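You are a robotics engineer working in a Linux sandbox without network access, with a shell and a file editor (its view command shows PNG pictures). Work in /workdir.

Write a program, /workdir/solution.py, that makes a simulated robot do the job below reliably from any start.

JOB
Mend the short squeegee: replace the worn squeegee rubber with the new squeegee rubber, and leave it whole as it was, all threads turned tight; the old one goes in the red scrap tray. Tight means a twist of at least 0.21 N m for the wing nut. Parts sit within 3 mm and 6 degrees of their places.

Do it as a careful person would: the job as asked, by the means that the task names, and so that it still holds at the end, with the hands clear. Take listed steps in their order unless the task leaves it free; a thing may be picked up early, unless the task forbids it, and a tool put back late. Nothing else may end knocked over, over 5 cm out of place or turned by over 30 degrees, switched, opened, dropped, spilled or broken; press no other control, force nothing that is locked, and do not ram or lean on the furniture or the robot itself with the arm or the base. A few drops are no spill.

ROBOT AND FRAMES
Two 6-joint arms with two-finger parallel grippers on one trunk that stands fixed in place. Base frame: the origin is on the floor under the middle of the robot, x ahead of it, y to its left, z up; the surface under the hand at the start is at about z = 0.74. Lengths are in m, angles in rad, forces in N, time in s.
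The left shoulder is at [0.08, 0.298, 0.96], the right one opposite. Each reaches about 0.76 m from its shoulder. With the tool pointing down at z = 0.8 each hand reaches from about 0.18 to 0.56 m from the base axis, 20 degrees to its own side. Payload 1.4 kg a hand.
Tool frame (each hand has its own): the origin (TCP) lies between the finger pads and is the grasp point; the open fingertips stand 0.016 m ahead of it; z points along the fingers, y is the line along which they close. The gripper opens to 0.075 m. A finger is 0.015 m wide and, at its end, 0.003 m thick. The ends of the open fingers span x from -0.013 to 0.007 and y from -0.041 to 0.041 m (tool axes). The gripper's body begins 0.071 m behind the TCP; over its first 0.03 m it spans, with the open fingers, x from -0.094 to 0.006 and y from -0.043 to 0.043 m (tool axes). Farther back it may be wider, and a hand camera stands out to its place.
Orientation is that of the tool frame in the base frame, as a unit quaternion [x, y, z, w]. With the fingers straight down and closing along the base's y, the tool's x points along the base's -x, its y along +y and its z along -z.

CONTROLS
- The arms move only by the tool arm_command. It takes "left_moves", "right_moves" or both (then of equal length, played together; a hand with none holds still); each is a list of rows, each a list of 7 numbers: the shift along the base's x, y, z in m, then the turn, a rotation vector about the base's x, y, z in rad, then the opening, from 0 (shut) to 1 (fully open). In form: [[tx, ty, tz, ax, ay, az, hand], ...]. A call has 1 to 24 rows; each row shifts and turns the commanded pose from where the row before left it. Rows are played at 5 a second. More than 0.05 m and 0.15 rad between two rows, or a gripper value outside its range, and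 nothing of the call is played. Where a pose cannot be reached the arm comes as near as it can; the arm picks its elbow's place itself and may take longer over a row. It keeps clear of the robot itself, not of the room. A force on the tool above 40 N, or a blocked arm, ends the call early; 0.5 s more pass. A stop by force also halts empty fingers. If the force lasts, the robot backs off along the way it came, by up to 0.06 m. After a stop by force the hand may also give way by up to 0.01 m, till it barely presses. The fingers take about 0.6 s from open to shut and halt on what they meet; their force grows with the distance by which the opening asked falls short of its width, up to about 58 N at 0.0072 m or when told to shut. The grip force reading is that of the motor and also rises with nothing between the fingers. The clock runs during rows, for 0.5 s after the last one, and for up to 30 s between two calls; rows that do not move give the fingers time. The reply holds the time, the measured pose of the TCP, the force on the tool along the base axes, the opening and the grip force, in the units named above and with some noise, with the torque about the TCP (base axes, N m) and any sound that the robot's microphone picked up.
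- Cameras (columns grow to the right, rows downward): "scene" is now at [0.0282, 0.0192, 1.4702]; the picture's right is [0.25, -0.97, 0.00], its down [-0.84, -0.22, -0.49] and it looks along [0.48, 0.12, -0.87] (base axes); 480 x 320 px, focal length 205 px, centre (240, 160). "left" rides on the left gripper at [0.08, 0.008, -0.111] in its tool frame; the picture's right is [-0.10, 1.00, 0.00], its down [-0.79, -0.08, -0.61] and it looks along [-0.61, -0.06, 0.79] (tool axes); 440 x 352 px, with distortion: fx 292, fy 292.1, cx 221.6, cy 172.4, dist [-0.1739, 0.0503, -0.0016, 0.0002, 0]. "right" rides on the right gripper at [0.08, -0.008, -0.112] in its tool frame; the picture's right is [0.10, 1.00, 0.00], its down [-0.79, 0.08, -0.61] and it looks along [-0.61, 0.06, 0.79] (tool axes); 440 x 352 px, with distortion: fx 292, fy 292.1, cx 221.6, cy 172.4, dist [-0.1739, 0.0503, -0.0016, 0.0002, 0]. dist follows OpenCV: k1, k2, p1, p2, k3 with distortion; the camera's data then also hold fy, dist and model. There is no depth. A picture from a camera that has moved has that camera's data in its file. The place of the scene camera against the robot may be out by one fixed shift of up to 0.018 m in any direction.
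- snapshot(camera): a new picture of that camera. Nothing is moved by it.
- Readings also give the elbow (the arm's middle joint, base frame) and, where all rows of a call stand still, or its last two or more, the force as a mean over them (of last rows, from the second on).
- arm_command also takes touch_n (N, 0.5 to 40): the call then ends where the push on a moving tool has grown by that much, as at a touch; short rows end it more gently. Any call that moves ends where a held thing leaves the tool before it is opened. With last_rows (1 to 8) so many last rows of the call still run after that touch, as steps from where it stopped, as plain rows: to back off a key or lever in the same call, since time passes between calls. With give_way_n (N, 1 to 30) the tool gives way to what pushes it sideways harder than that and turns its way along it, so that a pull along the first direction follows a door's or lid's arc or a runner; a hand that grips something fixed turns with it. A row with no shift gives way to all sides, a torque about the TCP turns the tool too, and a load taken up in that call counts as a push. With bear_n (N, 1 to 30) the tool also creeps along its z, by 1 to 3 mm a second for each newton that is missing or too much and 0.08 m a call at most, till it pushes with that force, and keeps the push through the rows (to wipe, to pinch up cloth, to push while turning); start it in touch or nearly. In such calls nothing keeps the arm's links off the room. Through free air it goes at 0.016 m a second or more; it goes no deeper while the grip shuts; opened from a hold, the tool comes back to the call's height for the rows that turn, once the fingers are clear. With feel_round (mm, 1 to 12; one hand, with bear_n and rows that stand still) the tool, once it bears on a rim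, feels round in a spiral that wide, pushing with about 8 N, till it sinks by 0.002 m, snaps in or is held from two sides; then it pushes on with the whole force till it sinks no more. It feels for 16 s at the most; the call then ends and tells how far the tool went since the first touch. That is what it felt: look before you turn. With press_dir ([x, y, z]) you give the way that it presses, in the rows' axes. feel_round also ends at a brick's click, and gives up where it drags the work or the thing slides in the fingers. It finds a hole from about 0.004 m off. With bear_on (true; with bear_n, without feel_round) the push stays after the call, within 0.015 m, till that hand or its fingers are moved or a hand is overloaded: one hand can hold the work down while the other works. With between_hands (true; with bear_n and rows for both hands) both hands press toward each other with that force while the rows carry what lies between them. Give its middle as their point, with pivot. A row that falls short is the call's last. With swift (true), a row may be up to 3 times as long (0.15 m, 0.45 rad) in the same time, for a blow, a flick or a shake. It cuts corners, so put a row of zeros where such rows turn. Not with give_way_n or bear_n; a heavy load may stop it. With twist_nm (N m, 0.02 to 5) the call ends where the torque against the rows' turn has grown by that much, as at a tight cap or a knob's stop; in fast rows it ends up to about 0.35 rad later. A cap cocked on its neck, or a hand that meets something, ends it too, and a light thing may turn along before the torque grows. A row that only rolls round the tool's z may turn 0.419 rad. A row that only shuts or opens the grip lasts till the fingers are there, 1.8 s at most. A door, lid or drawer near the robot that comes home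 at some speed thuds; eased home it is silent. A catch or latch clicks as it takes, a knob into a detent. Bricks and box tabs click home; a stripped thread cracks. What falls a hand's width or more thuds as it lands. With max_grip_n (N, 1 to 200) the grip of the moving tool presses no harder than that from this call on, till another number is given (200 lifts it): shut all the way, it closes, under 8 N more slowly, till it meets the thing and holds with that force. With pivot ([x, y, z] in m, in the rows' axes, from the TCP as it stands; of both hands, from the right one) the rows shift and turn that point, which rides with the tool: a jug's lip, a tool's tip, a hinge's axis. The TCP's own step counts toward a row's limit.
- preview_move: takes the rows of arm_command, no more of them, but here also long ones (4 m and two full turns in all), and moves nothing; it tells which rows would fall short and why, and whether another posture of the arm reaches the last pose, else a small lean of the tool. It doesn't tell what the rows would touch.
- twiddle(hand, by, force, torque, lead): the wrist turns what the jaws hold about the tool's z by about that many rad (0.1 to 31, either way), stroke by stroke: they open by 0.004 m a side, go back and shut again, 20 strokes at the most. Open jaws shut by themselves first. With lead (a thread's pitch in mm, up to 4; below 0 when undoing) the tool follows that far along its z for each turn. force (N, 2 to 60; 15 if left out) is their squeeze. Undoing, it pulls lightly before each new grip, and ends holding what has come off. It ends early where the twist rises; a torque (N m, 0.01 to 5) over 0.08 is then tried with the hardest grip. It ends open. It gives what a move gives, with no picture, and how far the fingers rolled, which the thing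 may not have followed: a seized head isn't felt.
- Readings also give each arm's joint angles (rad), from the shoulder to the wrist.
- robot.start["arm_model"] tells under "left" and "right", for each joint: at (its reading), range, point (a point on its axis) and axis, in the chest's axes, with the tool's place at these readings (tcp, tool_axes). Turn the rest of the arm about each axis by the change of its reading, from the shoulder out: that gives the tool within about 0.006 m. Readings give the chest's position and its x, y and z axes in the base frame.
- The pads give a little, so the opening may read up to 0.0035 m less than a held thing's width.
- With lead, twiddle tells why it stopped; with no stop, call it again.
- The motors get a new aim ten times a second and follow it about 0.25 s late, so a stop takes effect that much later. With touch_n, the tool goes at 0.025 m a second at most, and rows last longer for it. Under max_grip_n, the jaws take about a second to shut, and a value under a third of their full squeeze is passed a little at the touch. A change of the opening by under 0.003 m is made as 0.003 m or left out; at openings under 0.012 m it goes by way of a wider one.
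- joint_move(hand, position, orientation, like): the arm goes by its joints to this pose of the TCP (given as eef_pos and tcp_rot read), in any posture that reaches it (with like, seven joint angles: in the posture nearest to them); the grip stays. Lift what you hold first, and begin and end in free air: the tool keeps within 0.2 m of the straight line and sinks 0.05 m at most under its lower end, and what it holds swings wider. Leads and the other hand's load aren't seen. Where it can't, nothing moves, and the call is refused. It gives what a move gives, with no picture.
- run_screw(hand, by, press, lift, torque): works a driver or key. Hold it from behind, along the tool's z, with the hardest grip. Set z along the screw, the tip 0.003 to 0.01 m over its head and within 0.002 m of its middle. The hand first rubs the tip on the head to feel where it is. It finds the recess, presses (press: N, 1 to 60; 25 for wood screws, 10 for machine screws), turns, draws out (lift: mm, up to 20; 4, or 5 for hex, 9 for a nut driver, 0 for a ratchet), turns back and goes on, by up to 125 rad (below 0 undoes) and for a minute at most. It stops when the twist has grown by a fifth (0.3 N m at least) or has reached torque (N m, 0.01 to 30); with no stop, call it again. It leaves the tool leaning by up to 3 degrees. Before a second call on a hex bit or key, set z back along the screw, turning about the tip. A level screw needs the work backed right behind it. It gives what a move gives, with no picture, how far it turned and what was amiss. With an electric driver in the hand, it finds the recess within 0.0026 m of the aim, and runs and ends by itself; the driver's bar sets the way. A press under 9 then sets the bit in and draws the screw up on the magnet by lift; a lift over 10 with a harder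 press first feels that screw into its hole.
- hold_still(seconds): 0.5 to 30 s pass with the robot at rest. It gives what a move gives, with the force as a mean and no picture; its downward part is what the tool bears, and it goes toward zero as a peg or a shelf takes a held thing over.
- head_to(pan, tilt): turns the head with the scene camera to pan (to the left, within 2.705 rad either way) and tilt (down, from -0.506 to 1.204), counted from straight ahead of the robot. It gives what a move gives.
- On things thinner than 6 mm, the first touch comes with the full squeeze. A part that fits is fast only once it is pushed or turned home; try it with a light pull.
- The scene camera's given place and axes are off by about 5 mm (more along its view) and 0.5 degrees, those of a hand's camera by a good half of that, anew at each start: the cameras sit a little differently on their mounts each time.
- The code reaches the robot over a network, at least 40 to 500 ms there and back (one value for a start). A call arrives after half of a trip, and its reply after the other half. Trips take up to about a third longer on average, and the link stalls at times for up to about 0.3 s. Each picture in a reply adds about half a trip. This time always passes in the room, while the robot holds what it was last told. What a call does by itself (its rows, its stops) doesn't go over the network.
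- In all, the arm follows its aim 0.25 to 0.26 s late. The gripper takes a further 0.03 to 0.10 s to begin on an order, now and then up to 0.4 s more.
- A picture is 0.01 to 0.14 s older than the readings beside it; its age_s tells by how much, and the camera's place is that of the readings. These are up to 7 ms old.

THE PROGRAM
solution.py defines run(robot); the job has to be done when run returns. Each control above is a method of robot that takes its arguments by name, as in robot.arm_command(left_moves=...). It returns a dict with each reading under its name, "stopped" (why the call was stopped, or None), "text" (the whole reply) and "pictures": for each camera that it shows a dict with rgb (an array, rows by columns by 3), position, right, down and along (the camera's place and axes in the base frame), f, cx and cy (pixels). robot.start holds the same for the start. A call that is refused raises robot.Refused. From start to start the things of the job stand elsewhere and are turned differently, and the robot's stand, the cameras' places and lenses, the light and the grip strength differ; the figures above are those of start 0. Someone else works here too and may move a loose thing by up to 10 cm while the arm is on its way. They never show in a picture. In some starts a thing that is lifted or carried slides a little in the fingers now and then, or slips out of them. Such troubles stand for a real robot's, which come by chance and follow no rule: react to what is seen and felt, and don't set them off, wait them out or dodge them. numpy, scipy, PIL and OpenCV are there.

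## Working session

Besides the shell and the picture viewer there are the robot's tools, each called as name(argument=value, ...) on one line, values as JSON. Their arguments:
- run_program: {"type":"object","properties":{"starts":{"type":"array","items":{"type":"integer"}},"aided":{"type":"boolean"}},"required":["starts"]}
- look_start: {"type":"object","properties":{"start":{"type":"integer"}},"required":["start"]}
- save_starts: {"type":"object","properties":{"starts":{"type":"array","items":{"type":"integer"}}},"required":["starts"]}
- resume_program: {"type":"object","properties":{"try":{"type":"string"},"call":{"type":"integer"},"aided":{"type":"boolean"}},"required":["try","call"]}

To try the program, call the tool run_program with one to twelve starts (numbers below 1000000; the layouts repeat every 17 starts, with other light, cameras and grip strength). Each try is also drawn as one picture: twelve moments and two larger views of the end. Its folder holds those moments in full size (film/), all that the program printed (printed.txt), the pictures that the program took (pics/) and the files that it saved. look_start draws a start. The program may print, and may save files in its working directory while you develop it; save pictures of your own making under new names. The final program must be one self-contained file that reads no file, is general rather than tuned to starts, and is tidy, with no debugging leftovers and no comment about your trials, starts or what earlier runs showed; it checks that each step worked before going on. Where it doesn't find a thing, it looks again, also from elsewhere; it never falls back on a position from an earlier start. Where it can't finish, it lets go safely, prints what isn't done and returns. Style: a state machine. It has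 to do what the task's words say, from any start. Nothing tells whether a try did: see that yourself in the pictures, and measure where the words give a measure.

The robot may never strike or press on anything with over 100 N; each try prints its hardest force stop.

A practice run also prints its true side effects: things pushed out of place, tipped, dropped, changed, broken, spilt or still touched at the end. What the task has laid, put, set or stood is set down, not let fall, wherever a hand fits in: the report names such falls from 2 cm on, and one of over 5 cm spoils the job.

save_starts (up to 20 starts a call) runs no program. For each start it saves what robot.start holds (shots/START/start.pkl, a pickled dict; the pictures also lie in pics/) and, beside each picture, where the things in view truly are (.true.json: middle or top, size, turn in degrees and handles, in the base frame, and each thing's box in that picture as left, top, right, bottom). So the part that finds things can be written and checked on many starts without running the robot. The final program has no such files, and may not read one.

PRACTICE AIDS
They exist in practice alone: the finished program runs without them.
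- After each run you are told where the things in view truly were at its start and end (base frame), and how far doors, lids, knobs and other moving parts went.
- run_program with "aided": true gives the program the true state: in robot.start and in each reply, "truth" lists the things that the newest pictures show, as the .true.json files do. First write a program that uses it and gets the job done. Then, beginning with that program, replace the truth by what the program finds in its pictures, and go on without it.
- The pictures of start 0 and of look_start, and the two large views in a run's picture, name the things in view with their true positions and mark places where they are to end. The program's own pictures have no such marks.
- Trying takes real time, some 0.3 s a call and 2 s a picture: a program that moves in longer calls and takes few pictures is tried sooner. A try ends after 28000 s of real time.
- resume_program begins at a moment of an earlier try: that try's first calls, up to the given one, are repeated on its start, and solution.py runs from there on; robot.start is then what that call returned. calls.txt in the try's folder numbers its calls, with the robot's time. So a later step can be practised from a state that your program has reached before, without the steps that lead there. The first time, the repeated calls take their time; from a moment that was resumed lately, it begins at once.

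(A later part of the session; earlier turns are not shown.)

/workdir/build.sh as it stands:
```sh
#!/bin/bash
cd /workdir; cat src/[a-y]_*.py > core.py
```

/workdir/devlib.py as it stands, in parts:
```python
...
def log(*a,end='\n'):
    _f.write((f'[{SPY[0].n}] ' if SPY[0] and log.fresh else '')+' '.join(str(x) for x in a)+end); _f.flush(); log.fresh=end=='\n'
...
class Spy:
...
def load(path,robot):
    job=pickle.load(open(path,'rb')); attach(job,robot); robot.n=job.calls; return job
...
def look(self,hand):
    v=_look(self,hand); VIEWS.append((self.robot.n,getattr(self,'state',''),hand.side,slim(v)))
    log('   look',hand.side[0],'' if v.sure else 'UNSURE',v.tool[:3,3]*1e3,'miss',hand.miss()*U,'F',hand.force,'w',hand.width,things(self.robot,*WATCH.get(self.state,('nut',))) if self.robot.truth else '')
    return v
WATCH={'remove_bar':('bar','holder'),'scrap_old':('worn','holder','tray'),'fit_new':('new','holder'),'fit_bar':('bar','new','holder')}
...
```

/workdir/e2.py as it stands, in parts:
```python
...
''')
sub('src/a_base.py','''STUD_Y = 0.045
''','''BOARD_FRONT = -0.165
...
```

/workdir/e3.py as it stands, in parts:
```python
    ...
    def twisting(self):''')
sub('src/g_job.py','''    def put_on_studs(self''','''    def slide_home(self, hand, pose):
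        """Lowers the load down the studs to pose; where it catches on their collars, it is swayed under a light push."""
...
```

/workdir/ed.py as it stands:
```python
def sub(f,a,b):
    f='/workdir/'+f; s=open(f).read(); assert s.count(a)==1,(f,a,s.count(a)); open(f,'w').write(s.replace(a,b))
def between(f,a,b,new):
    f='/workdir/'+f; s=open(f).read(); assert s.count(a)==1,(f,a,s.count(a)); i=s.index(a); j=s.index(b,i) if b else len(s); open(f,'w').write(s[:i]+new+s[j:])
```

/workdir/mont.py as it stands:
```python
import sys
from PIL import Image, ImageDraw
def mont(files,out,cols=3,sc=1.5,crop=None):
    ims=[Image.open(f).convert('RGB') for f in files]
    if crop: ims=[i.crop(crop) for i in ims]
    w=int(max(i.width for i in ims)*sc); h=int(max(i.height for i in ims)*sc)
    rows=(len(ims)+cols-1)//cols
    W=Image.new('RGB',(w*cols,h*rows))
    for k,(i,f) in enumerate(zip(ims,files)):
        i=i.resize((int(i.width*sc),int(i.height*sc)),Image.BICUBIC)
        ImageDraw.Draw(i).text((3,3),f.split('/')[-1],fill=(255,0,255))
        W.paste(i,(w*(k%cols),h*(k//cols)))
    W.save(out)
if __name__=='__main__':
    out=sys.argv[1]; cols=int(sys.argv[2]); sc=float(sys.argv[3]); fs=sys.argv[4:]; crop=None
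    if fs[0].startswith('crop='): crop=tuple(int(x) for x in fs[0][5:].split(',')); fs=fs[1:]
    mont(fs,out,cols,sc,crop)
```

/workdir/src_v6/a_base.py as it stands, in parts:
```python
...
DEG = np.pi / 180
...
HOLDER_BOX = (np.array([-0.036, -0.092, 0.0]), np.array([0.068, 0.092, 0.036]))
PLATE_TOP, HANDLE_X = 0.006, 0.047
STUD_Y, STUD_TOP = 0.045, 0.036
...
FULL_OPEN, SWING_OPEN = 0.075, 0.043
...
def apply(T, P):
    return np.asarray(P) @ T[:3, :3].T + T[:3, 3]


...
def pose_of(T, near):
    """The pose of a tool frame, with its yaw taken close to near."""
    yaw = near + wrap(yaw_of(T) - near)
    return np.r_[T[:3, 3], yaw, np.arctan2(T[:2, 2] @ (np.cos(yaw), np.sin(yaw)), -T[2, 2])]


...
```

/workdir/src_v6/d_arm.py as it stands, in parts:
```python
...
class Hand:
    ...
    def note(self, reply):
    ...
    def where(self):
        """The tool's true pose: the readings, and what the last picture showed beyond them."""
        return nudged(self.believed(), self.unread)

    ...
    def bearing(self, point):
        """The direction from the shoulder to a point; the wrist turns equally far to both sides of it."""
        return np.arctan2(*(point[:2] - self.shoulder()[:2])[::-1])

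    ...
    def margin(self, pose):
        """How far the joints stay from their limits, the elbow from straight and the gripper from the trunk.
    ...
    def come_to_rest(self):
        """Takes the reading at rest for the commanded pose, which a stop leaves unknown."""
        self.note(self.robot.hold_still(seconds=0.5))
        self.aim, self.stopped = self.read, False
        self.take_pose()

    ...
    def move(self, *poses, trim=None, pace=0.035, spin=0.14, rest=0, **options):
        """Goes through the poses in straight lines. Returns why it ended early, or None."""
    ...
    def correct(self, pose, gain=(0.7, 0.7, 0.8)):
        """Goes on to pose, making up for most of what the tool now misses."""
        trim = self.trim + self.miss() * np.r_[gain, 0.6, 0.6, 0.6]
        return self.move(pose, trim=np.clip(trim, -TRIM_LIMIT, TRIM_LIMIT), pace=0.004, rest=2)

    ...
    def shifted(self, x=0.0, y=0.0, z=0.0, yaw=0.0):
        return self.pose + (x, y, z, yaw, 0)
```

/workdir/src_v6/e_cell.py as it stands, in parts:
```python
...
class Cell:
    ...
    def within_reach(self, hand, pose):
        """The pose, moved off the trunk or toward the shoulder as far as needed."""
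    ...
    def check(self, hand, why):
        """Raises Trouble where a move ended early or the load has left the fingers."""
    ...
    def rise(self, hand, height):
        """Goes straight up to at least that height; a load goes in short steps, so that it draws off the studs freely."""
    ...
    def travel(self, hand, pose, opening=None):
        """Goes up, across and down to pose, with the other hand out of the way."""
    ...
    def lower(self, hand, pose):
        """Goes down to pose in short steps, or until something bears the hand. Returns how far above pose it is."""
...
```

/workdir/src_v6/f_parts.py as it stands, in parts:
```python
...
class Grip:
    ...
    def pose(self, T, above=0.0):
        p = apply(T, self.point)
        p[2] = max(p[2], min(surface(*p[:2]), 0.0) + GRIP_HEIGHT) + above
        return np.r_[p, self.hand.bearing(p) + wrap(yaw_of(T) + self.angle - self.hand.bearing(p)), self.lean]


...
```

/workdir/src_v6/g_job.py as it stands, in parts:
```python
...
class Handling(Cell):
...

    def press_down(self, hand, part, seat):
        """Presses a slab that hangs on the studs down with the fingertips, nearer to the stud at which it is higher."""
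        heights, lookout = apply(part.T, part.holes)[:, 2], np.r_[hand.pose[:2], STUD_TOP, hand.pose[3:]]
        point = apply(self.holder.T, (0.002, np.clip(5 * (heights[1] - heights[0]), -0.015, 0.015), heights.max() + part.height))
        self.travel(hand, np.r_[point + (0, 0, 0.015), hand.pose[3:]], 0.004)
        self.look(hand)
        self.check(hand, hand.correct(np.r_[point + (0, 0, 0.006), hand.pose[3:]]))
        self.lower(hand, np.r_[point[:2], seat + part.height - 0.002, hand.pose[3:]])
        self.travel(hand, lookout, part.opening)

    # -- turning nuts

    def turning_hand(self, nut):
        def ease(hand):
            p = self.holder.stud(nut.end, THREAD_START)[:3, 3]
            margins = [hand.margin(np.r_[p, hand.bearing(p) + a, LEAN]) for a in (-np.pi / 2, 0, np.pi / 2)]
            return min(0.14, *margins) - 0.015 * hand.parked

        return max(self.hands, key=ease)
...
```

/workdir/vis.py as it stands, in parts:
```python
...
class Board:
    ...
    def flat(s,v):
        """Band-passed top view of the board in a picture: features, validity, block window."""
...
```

```bash
cd /workdir && cat > e1.py <<'E'
from ed import *
sub('src/a_base.py','PLATE_TOP, HANDLE_X = 0.006, 0.047','PLATE_TOP, HANDLE_X, HANDLE_TOP = 0.006, 0.047, 0.036')
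between('src/g_job.py','    def press_down(self, hand, part, seat):','    # -- turning nuts','''    def press(self, hand, pose, floor):
        """Presses with the fingertips on what lies at pose, down to the height floor at most."""
        self.travel(hand, pose + (0, 0, 0.015, 0, 0), 0.004)
        self.look(hand)
        self.check(hand, hand.correct(pose + (0, 0, 0.006, 0, 0)))
        self.lower(hand, np.r_[pose[:2], floor, pose[3:]])

    def press_down(self, hand, part, seat):
        """Presses a slab that hangs on the studs down, nearer to the stud at which it is higher."""
        heights, lookout = apply(part.T, part.holes)[:, 2], np.r_[hand.pose[:2], STUD_TOP, hand.pose[3:]]
        point = apply(self.holder.T, (0.002, np.clip(5 * (heights[1] - heights[0]), -0.015, 0.015), heights.max() + part.height))
        self.press(hand, np.r_[point, hand.pose[3:]], seat + part.height - 0.002)
        self.travel(hand, lookout, part.opening)

    def seat_holder(self, hand, end):
        """Presses on the handle, since a hard twist may leave the squeegee tipped in its cleats. Tells whether it lies flat."""
        point = np.array([HANDLE_X, end * STUD_Y / 2, HANDLE_TOP + 0.004])
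        poses = [np.r_[point, hand.bearing(point), lean * DEG] for lean in (10, 18, 26)]
        self.press(hand, max(poses, key=lambda pose: min(0.14, hand.margin(pose))), HANDLE_TOP - 0.004)
        return self.look(hand).tool[2, 3] < HANDLE_TOP + 0.003

''')
E
python e1.py; grep -n "turning nuts" -B3 -A2 src/g_job.py | tail -8; ./build.sh; cat >> devlib.py <<'E'
def adopt(robot,path):
    """Dev only: a job from another try of the same start, set to the robot's present state."""
    job=load(path,robot)
    for h in job.hands:
        h.note(robot.start); h.unread=np.zeros(6); h.opening=h.width; h.parked=False
        h.pose=np.r_[h.pose[:4],pose_of(h.where(),0)[4]]; h.come_to_rest()
    return job
E
cat > solution.py <<'E'
import sys; sys.path.insert(0,'/workdir')
from devlib import *
def run(robot):
    robot=Spy(robot)
    try:
        job=adopt(robot,'/workdir/runs/082_start264/s_34.pkl'); WATCH[job.state]=('holder',)
        h=job.hands[0]; job.look(h)
        log('seat',job.seat_holder(h,1),h.pose*[1e3,1e3,1e3,1/DEG,1/DEG])
        for d in ((0,0,-0.003),(-0.003,0,0),(-0.003,0,0),(0,0,-0.003)):
            h.move(h.shifted(*d),rest=2); job.look(h)
        job.rise(h,0.07); job.look(h)
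    except Exception: log(traceback.format_exc())
    print(open('dev.txt').read())
E
```

```text
6-
--
408-        self.press(hand, max(poses, key=lambda pose: min(0.14, hand.margin(pose))), HANDLE_TOP - 0.004)
409-        return self.look(hand).tool[2, 3] < HANDLE_TOP + 0.003
410-
411:    # -- turning nuts
412-
413-    def turning_hand(self, nut):
```

resume_program(try="080_start264", call=1063, aided=true)

```text
start 264: the program ran to its end; ended at 1651 s after 25 calls; force stops 0; side effects: none; picture: runs/083_start264/film.png
truly, at the start (base frame, m): new squeegee rubber middle [0.519, 0.295, 0.761], turned -90.0 degrees; clamp bar middle [0.505, 0.06, 0.768], turned -90.0 degrees; wing nut middle [0.505, 0.105, 0.781], turned -90.0 degrees; worn squeegee rubber middle [0.493, 0.06, 0.759], turned -90.0 degrees; red scrap tray top [0.525, -0.18, 0.753], turned -90.0 degrees; red scrap tray middle [0.525, -0.18, 0.761], turned -90.0 degrees; squeegee work board middle [0.475, 0.06, 0.748], turned -90.0 degrees; squeegee holder middle [0.529, 0.06, 0.767], turned -90.0 degrees
truly, at the end (base frame, m): new squeegee rubber middle [0.495, 0.06, 0.759], turned -91.0 degrees; clamp bar middle [0.506, 0.06, 0.769], turned -91.0 degrees; wing nut middle [0.505, 0.106, 0.782], turned -47.0 degrees; wing nut middle [0.504, 0.016, 0.782], turned -32.0 degrees; worn squeegee rubber middle [0.525, -0.179, 0.757], turned -89.0 degrees; red scrap tray top [0.526, -0.18, 0.753], turned -90.0 degrees; squeegee holder middle [0.529, 0.06, 0.77], turned -91.0 degrees; squeegee work board middle [0.475, 0.06, 0.748], turned -90.0 degrees; squeegee leaflet middle [0.742, 0.109, 0.873], turned -94.0 degrees; red scrap tray middle [0.526,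 -0.18, 0.761], turned -90.0 degrees
[37]    look l  [ 3.67 45.54 49.42] miss [-3.49  2.48  0.05 -0.25  0.8   0.15] F [-7.13  3.4   0.35] w 0.0434 [('squeegee ', [529, 60, 770], -91, 4)]
[42]    look l UNSURE [43.16 20.9  57.23] miss [ 3.84  1.6  -2.23  0.75 -0.25  1.43] F [-1.1  0.7  3.2] w 0.0048 [('squeegee ', [529, 60, 770], -91, 4)]
[48]    lower (np.float64(1.4), [-3.71, 1.8, 3.7])
[49]    look l UNSURE [47.17 22.58 33.47] miss [-0.17 -0.08 -1.47 -0.16  0.04  0.14] F [-3.71  1.8   3.7 ] w 0.0048 [('squeegee ', [529, 60, 770], -91, 4)]
[49] seat True [ 47.    22.5   32.   -25.38  26.  ]
[51]    look l UNSURE [49.09 21.78 32.87] miss [-2.09  0.72 -3.87  0.03  0.59  0.14] F [ 3.33 -1.12  8.59] w 0.0048 [('squeegee ', [531, 59, 770], -91, 2)]
[53]    look l UNSURE [48.86 21.05 32.57] miss [-4.86  1.45 -3.57  0.15  1.26  0.18] F [ 4.42 -1.32  8.06] w 0.0048 [('squeegee ', [531, 59, 770], -91, 2)]
[55]    look l UNSURE [48.77 20.88 32.64] miss [-7.77  1.62 -3.64  0.27  1.73  0.21] F [ 4.72 -1.15  7.16] w 0.0048 [('squeegee ', [531, 59, 770], -91, 2)]
[57]    look l UNSURE [48.6 20.6 31.9] miss [-7.6   1.9  -5.9   0.21  1.76  0.2 ] F [2.85 0.02 9.31] w 0.0048 [('squeegee ', [531, 59, 770], -91, 2)]
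[59]    look l UNSURE [40.97 22.89 65.01] miss [ 0.03 -0.39  4.99 -0.1   0.52  0.11] F [ 1.4  0.  -3.4] w 0.0048 [('squeegee ', [529, 60, 770], -91, 4)]
```

```bash
cd /workdir && cat > solution.py <<'E'
import sys; sys.path.insert(0,'/workdir')
from devlib import *
def run(robot):
    robot=Spy(robot)
    try:
        job=adopt(robot,'/workdir/runs/082_start264/s_34.pkl'); WATCH[job.state]=('holder',)
        for h in job.hands:
            s=h.sign
            for p in ((0.03,s*0.085,0.05,-s*np.pi/2,20*DEG),(0.05,s*0.11,0.05,-s*np.pi/2,25*DEG)):
                job.travel(h,job.within_reach(h,p),FULL_OPEN); job.look(h)
    except Exception: log(traceback.format_exc())
    print(open('dev.txt').read())
E
```

```text
(no output)
```

resume_program(try="080_start264", call=1063, aided=true)

```text
start 264: the program ran to its end; ended at 1652 s after 20 calls; force stops 0; side effects: none; picture: runs/084_start264/film.png
truly, at the start (base frame, m): new squeegee rubber middle [0.519, 0.295, 0.761], turned -90.0 degrees; clamp bar middle [0.505, 0.06, 0.768], turned -90.0 degrees; wing nut middle [0.505, 0.105, 0.781], turned -90.0 degrees; worn squeegee rubber middle [0.493, 0.06, 0.759], turned -90.0 degrees; red scrap tray top [0.525, -0.18, 0.753], turned -90.0 degrees; red scrap tray middle [0.525, -0.18, 0.761], turned -90.0 degrees; squeegee work board middle [0.475, 0.06, 0.748], turned -90.0 degrees; squeegee holder middle [0.529, 0.06, 0.767], turned -90.0 degrees
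truly, at the end (base frame, m): new squeegee rubber middle [0.495, 0.06, 0.759], turned -91.0 degrees; clamp bar middle [0.506, 0.06, 0.769], turned -91.0 degrees; wing nut middle [0.505, 0.106, 0.782], turned -47.0 degrees; wing nut middle [0.503, 0.016, 0.782], turned -32.0 degrees; worn squeegee rubber middle [0.525, -0.179, 0.757], turned -89.0 degrees; red scrap tray top [0.526, -0.18, 0.753], turned -90.0 degrees; squeegee holder middle [0.529, 0.06, 0.77], turned -91.0 degrees; red scrap tray middle [0.526, -0.18, 0.761], turned -90.0 degrees; squeegee work board middle [0.475, 0.06, 0.748], turned -90.0 degrees; squeegee leaflet middle [0.742, 0.109, 0.873], turned -94.0 degrees
[41]    look l  [30.88 80.76 50.57] miss [-0.88  4.24 -0.57 -0.26 -1.09  0.42] F [ 0.  -0.4  2.8] w 0.075 [('squeegee ', [529, 60, 770], -91, 4)]
[45]    look l  [ 52.49 106.19  50.32] miss [-2.49  3.81 -0.32 -0.31 -0.76  0.71] F [-10.4   1.3   0.3] w 0.075 [('squeegee ', [529, 60, 770], -91, 4)]
[50]    look r  [ 29.22 -88.21  52.31] miss [ 0.78  3.21 -2.31  0.56 -0.28  0.13] F [ 0.2 -0.6  2. ] w 0.0746 [('squeegee ', [529, 60, 770], -91, 4)]
[54]    look r  [  49.59 -112.37   51.68] miss [ 0.41  2.37 -1.68  0.6  -0.12 -0.12] F [ 0.  -0.1  2.9] w 0.0746 [('squeegee ', [529, 60, 770], -91, 4)]
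```

```bash
cd /workdir && cp my/sol_v6.py solution.py; cd runs/084_start264/pics && ls *.png | sort -n | tail -4; python /workdir/mont.py /workdir/my/m264.png 2 2 $(ls *.png | sort -n | tail -4)
```

```text
1137_left.png
1141_left.png
1146_right.png
1150_right.png
```

View /workdir/my/m264.png

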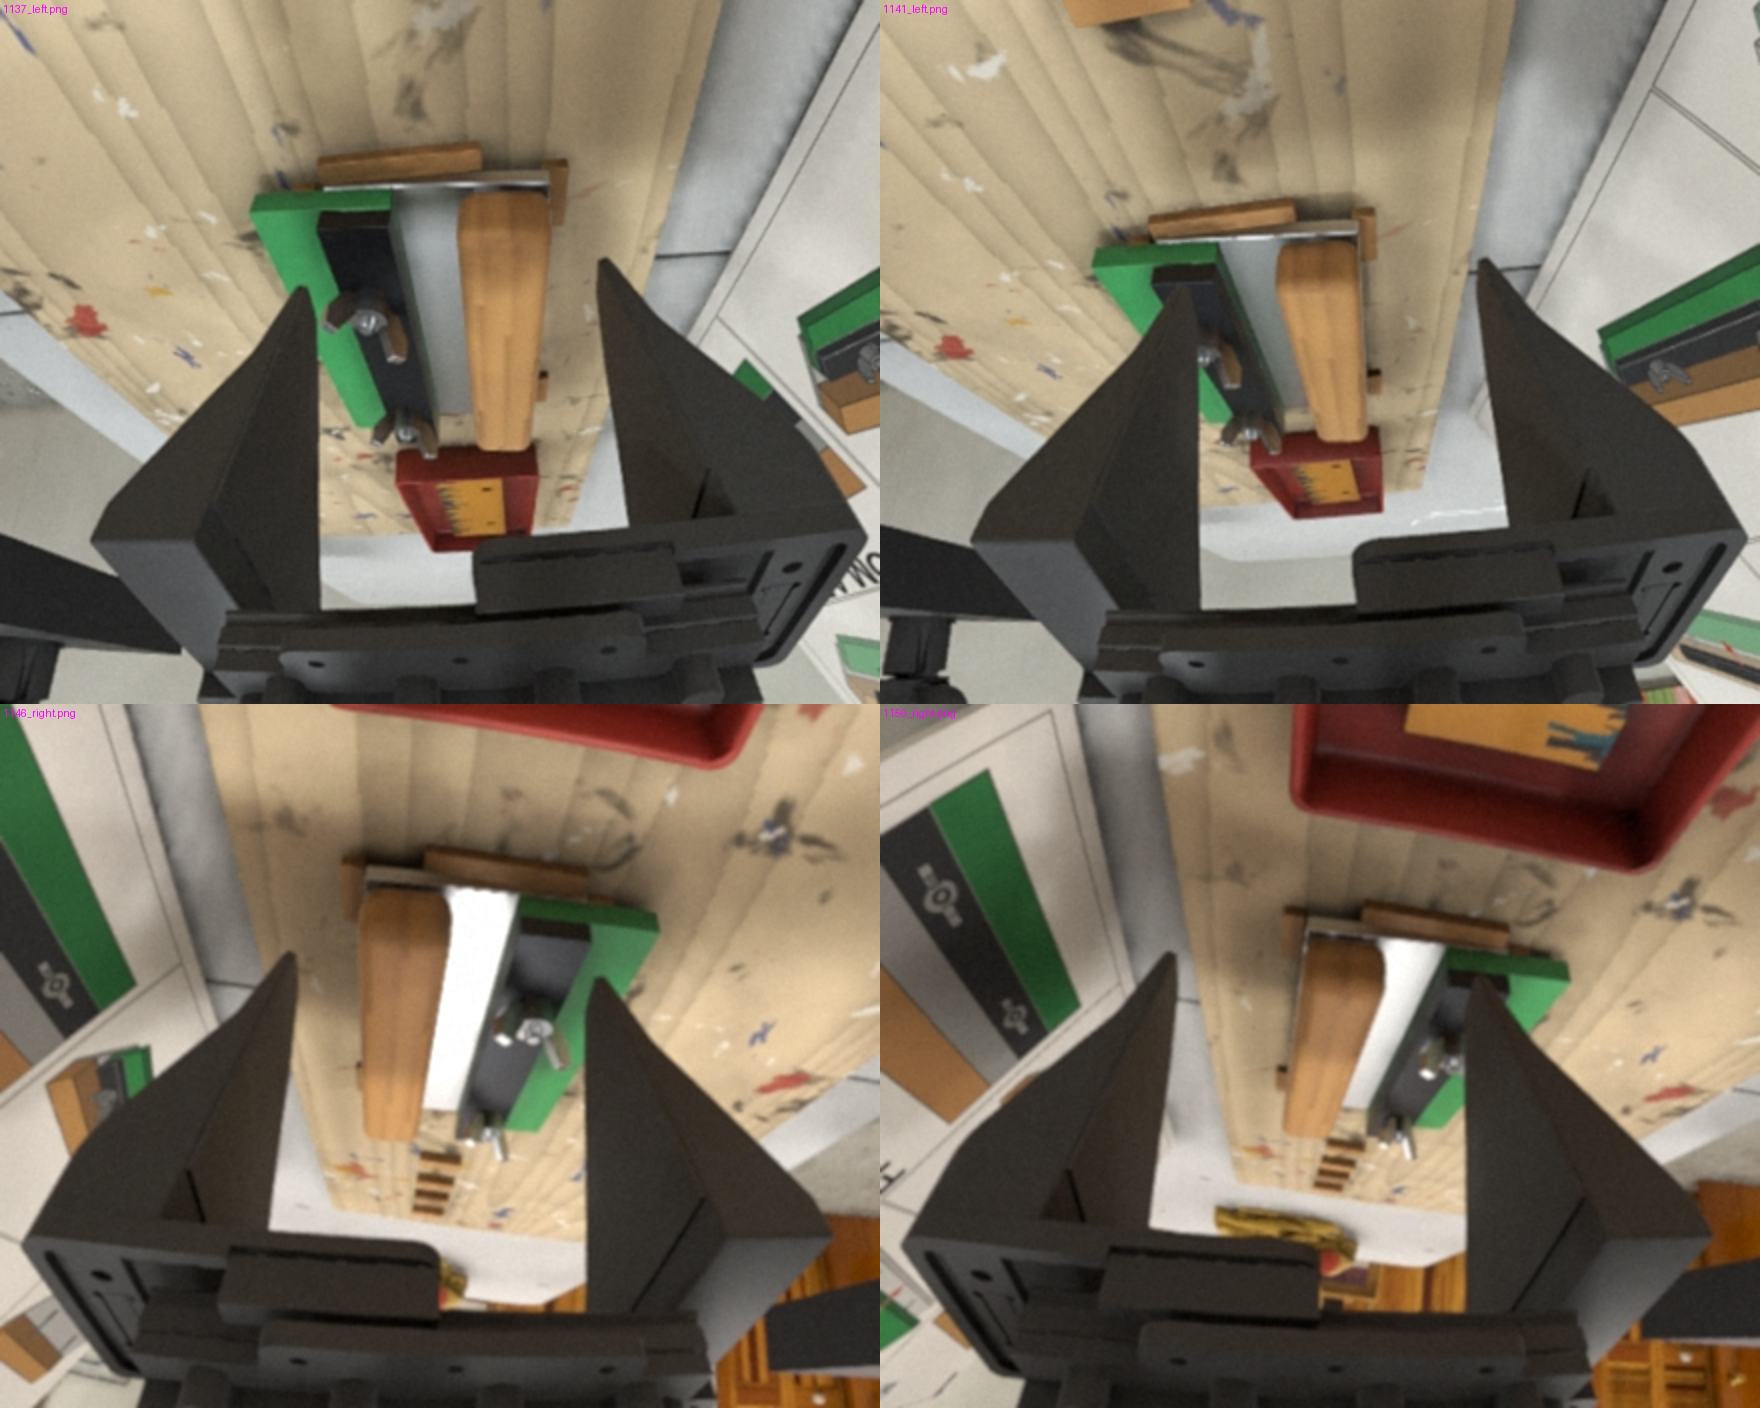

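```bash
cd /workdir && cp src_v6/* src/ && ./build.sh >/dev/null; cp my/sol_v6.py solution.py; cmp solution.py core.py && cmp solution.py runs/080_start153/solution.py && cmp solution.py runs/079_start83/solution.py && echo "solution.py is the tested version"; python -c "import ast;ast.parse(open('solution.py').read());print('parses')"; grep -n "^import\|^from" solution.py; grep -nE "\bopen\(|pickle|truth|imwrite|np\.(load|save)|sys\.path|TODO|debug" solution.py; echo "done lines: $(grep -l '^done' runs/079_*/printed.txt runs/080_*/printed.txt | wc -l)"; grep "^failed\|^not done" runs/079_*/printed.txt runs/080_*/printed.txt | cut -c1-140; for f in runs/079_*/printed.txt runs/080_*/printed.txt; do grep "holds a twist" $f | tail -2 | awk '{print $8}'; done | sort -n | sed -n '1p;$p'
```

```text
solution.py is the tested version
parses
7:from a hand's camera is placed on that map, which tells where the fingers and the parts truly are.
9:from collections import Counter
10:from contextlib import suppress
12:import cv2
13:import numpy as np
14:from scipy.spatial.transform import Rotation
done lines: 24
runs/079_start120/printed.txt:failed: the worn rubber slipped out of the fingers
runs/079_start95/printed.txt:failed: the clamp bar slipped out of the fingers
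runs/080_start106/printed.txt:failed: the clamp bar slipped out of the fingers
runs/080_start106/printed.txt:failed: the new rubber slipped out of the fingers
runs/080_start125/printed.txt:failed: the clamp bar slipped out of the fingers
runs/080_start247/printed.txt:failed: the right arm was stopped: stopped in row 8 (right hand): the held thing left the tool; the commanded 
runs/080_start264/printed.txt:failed: the worn rubber slipped out of the fingers
0.42
0.73
```

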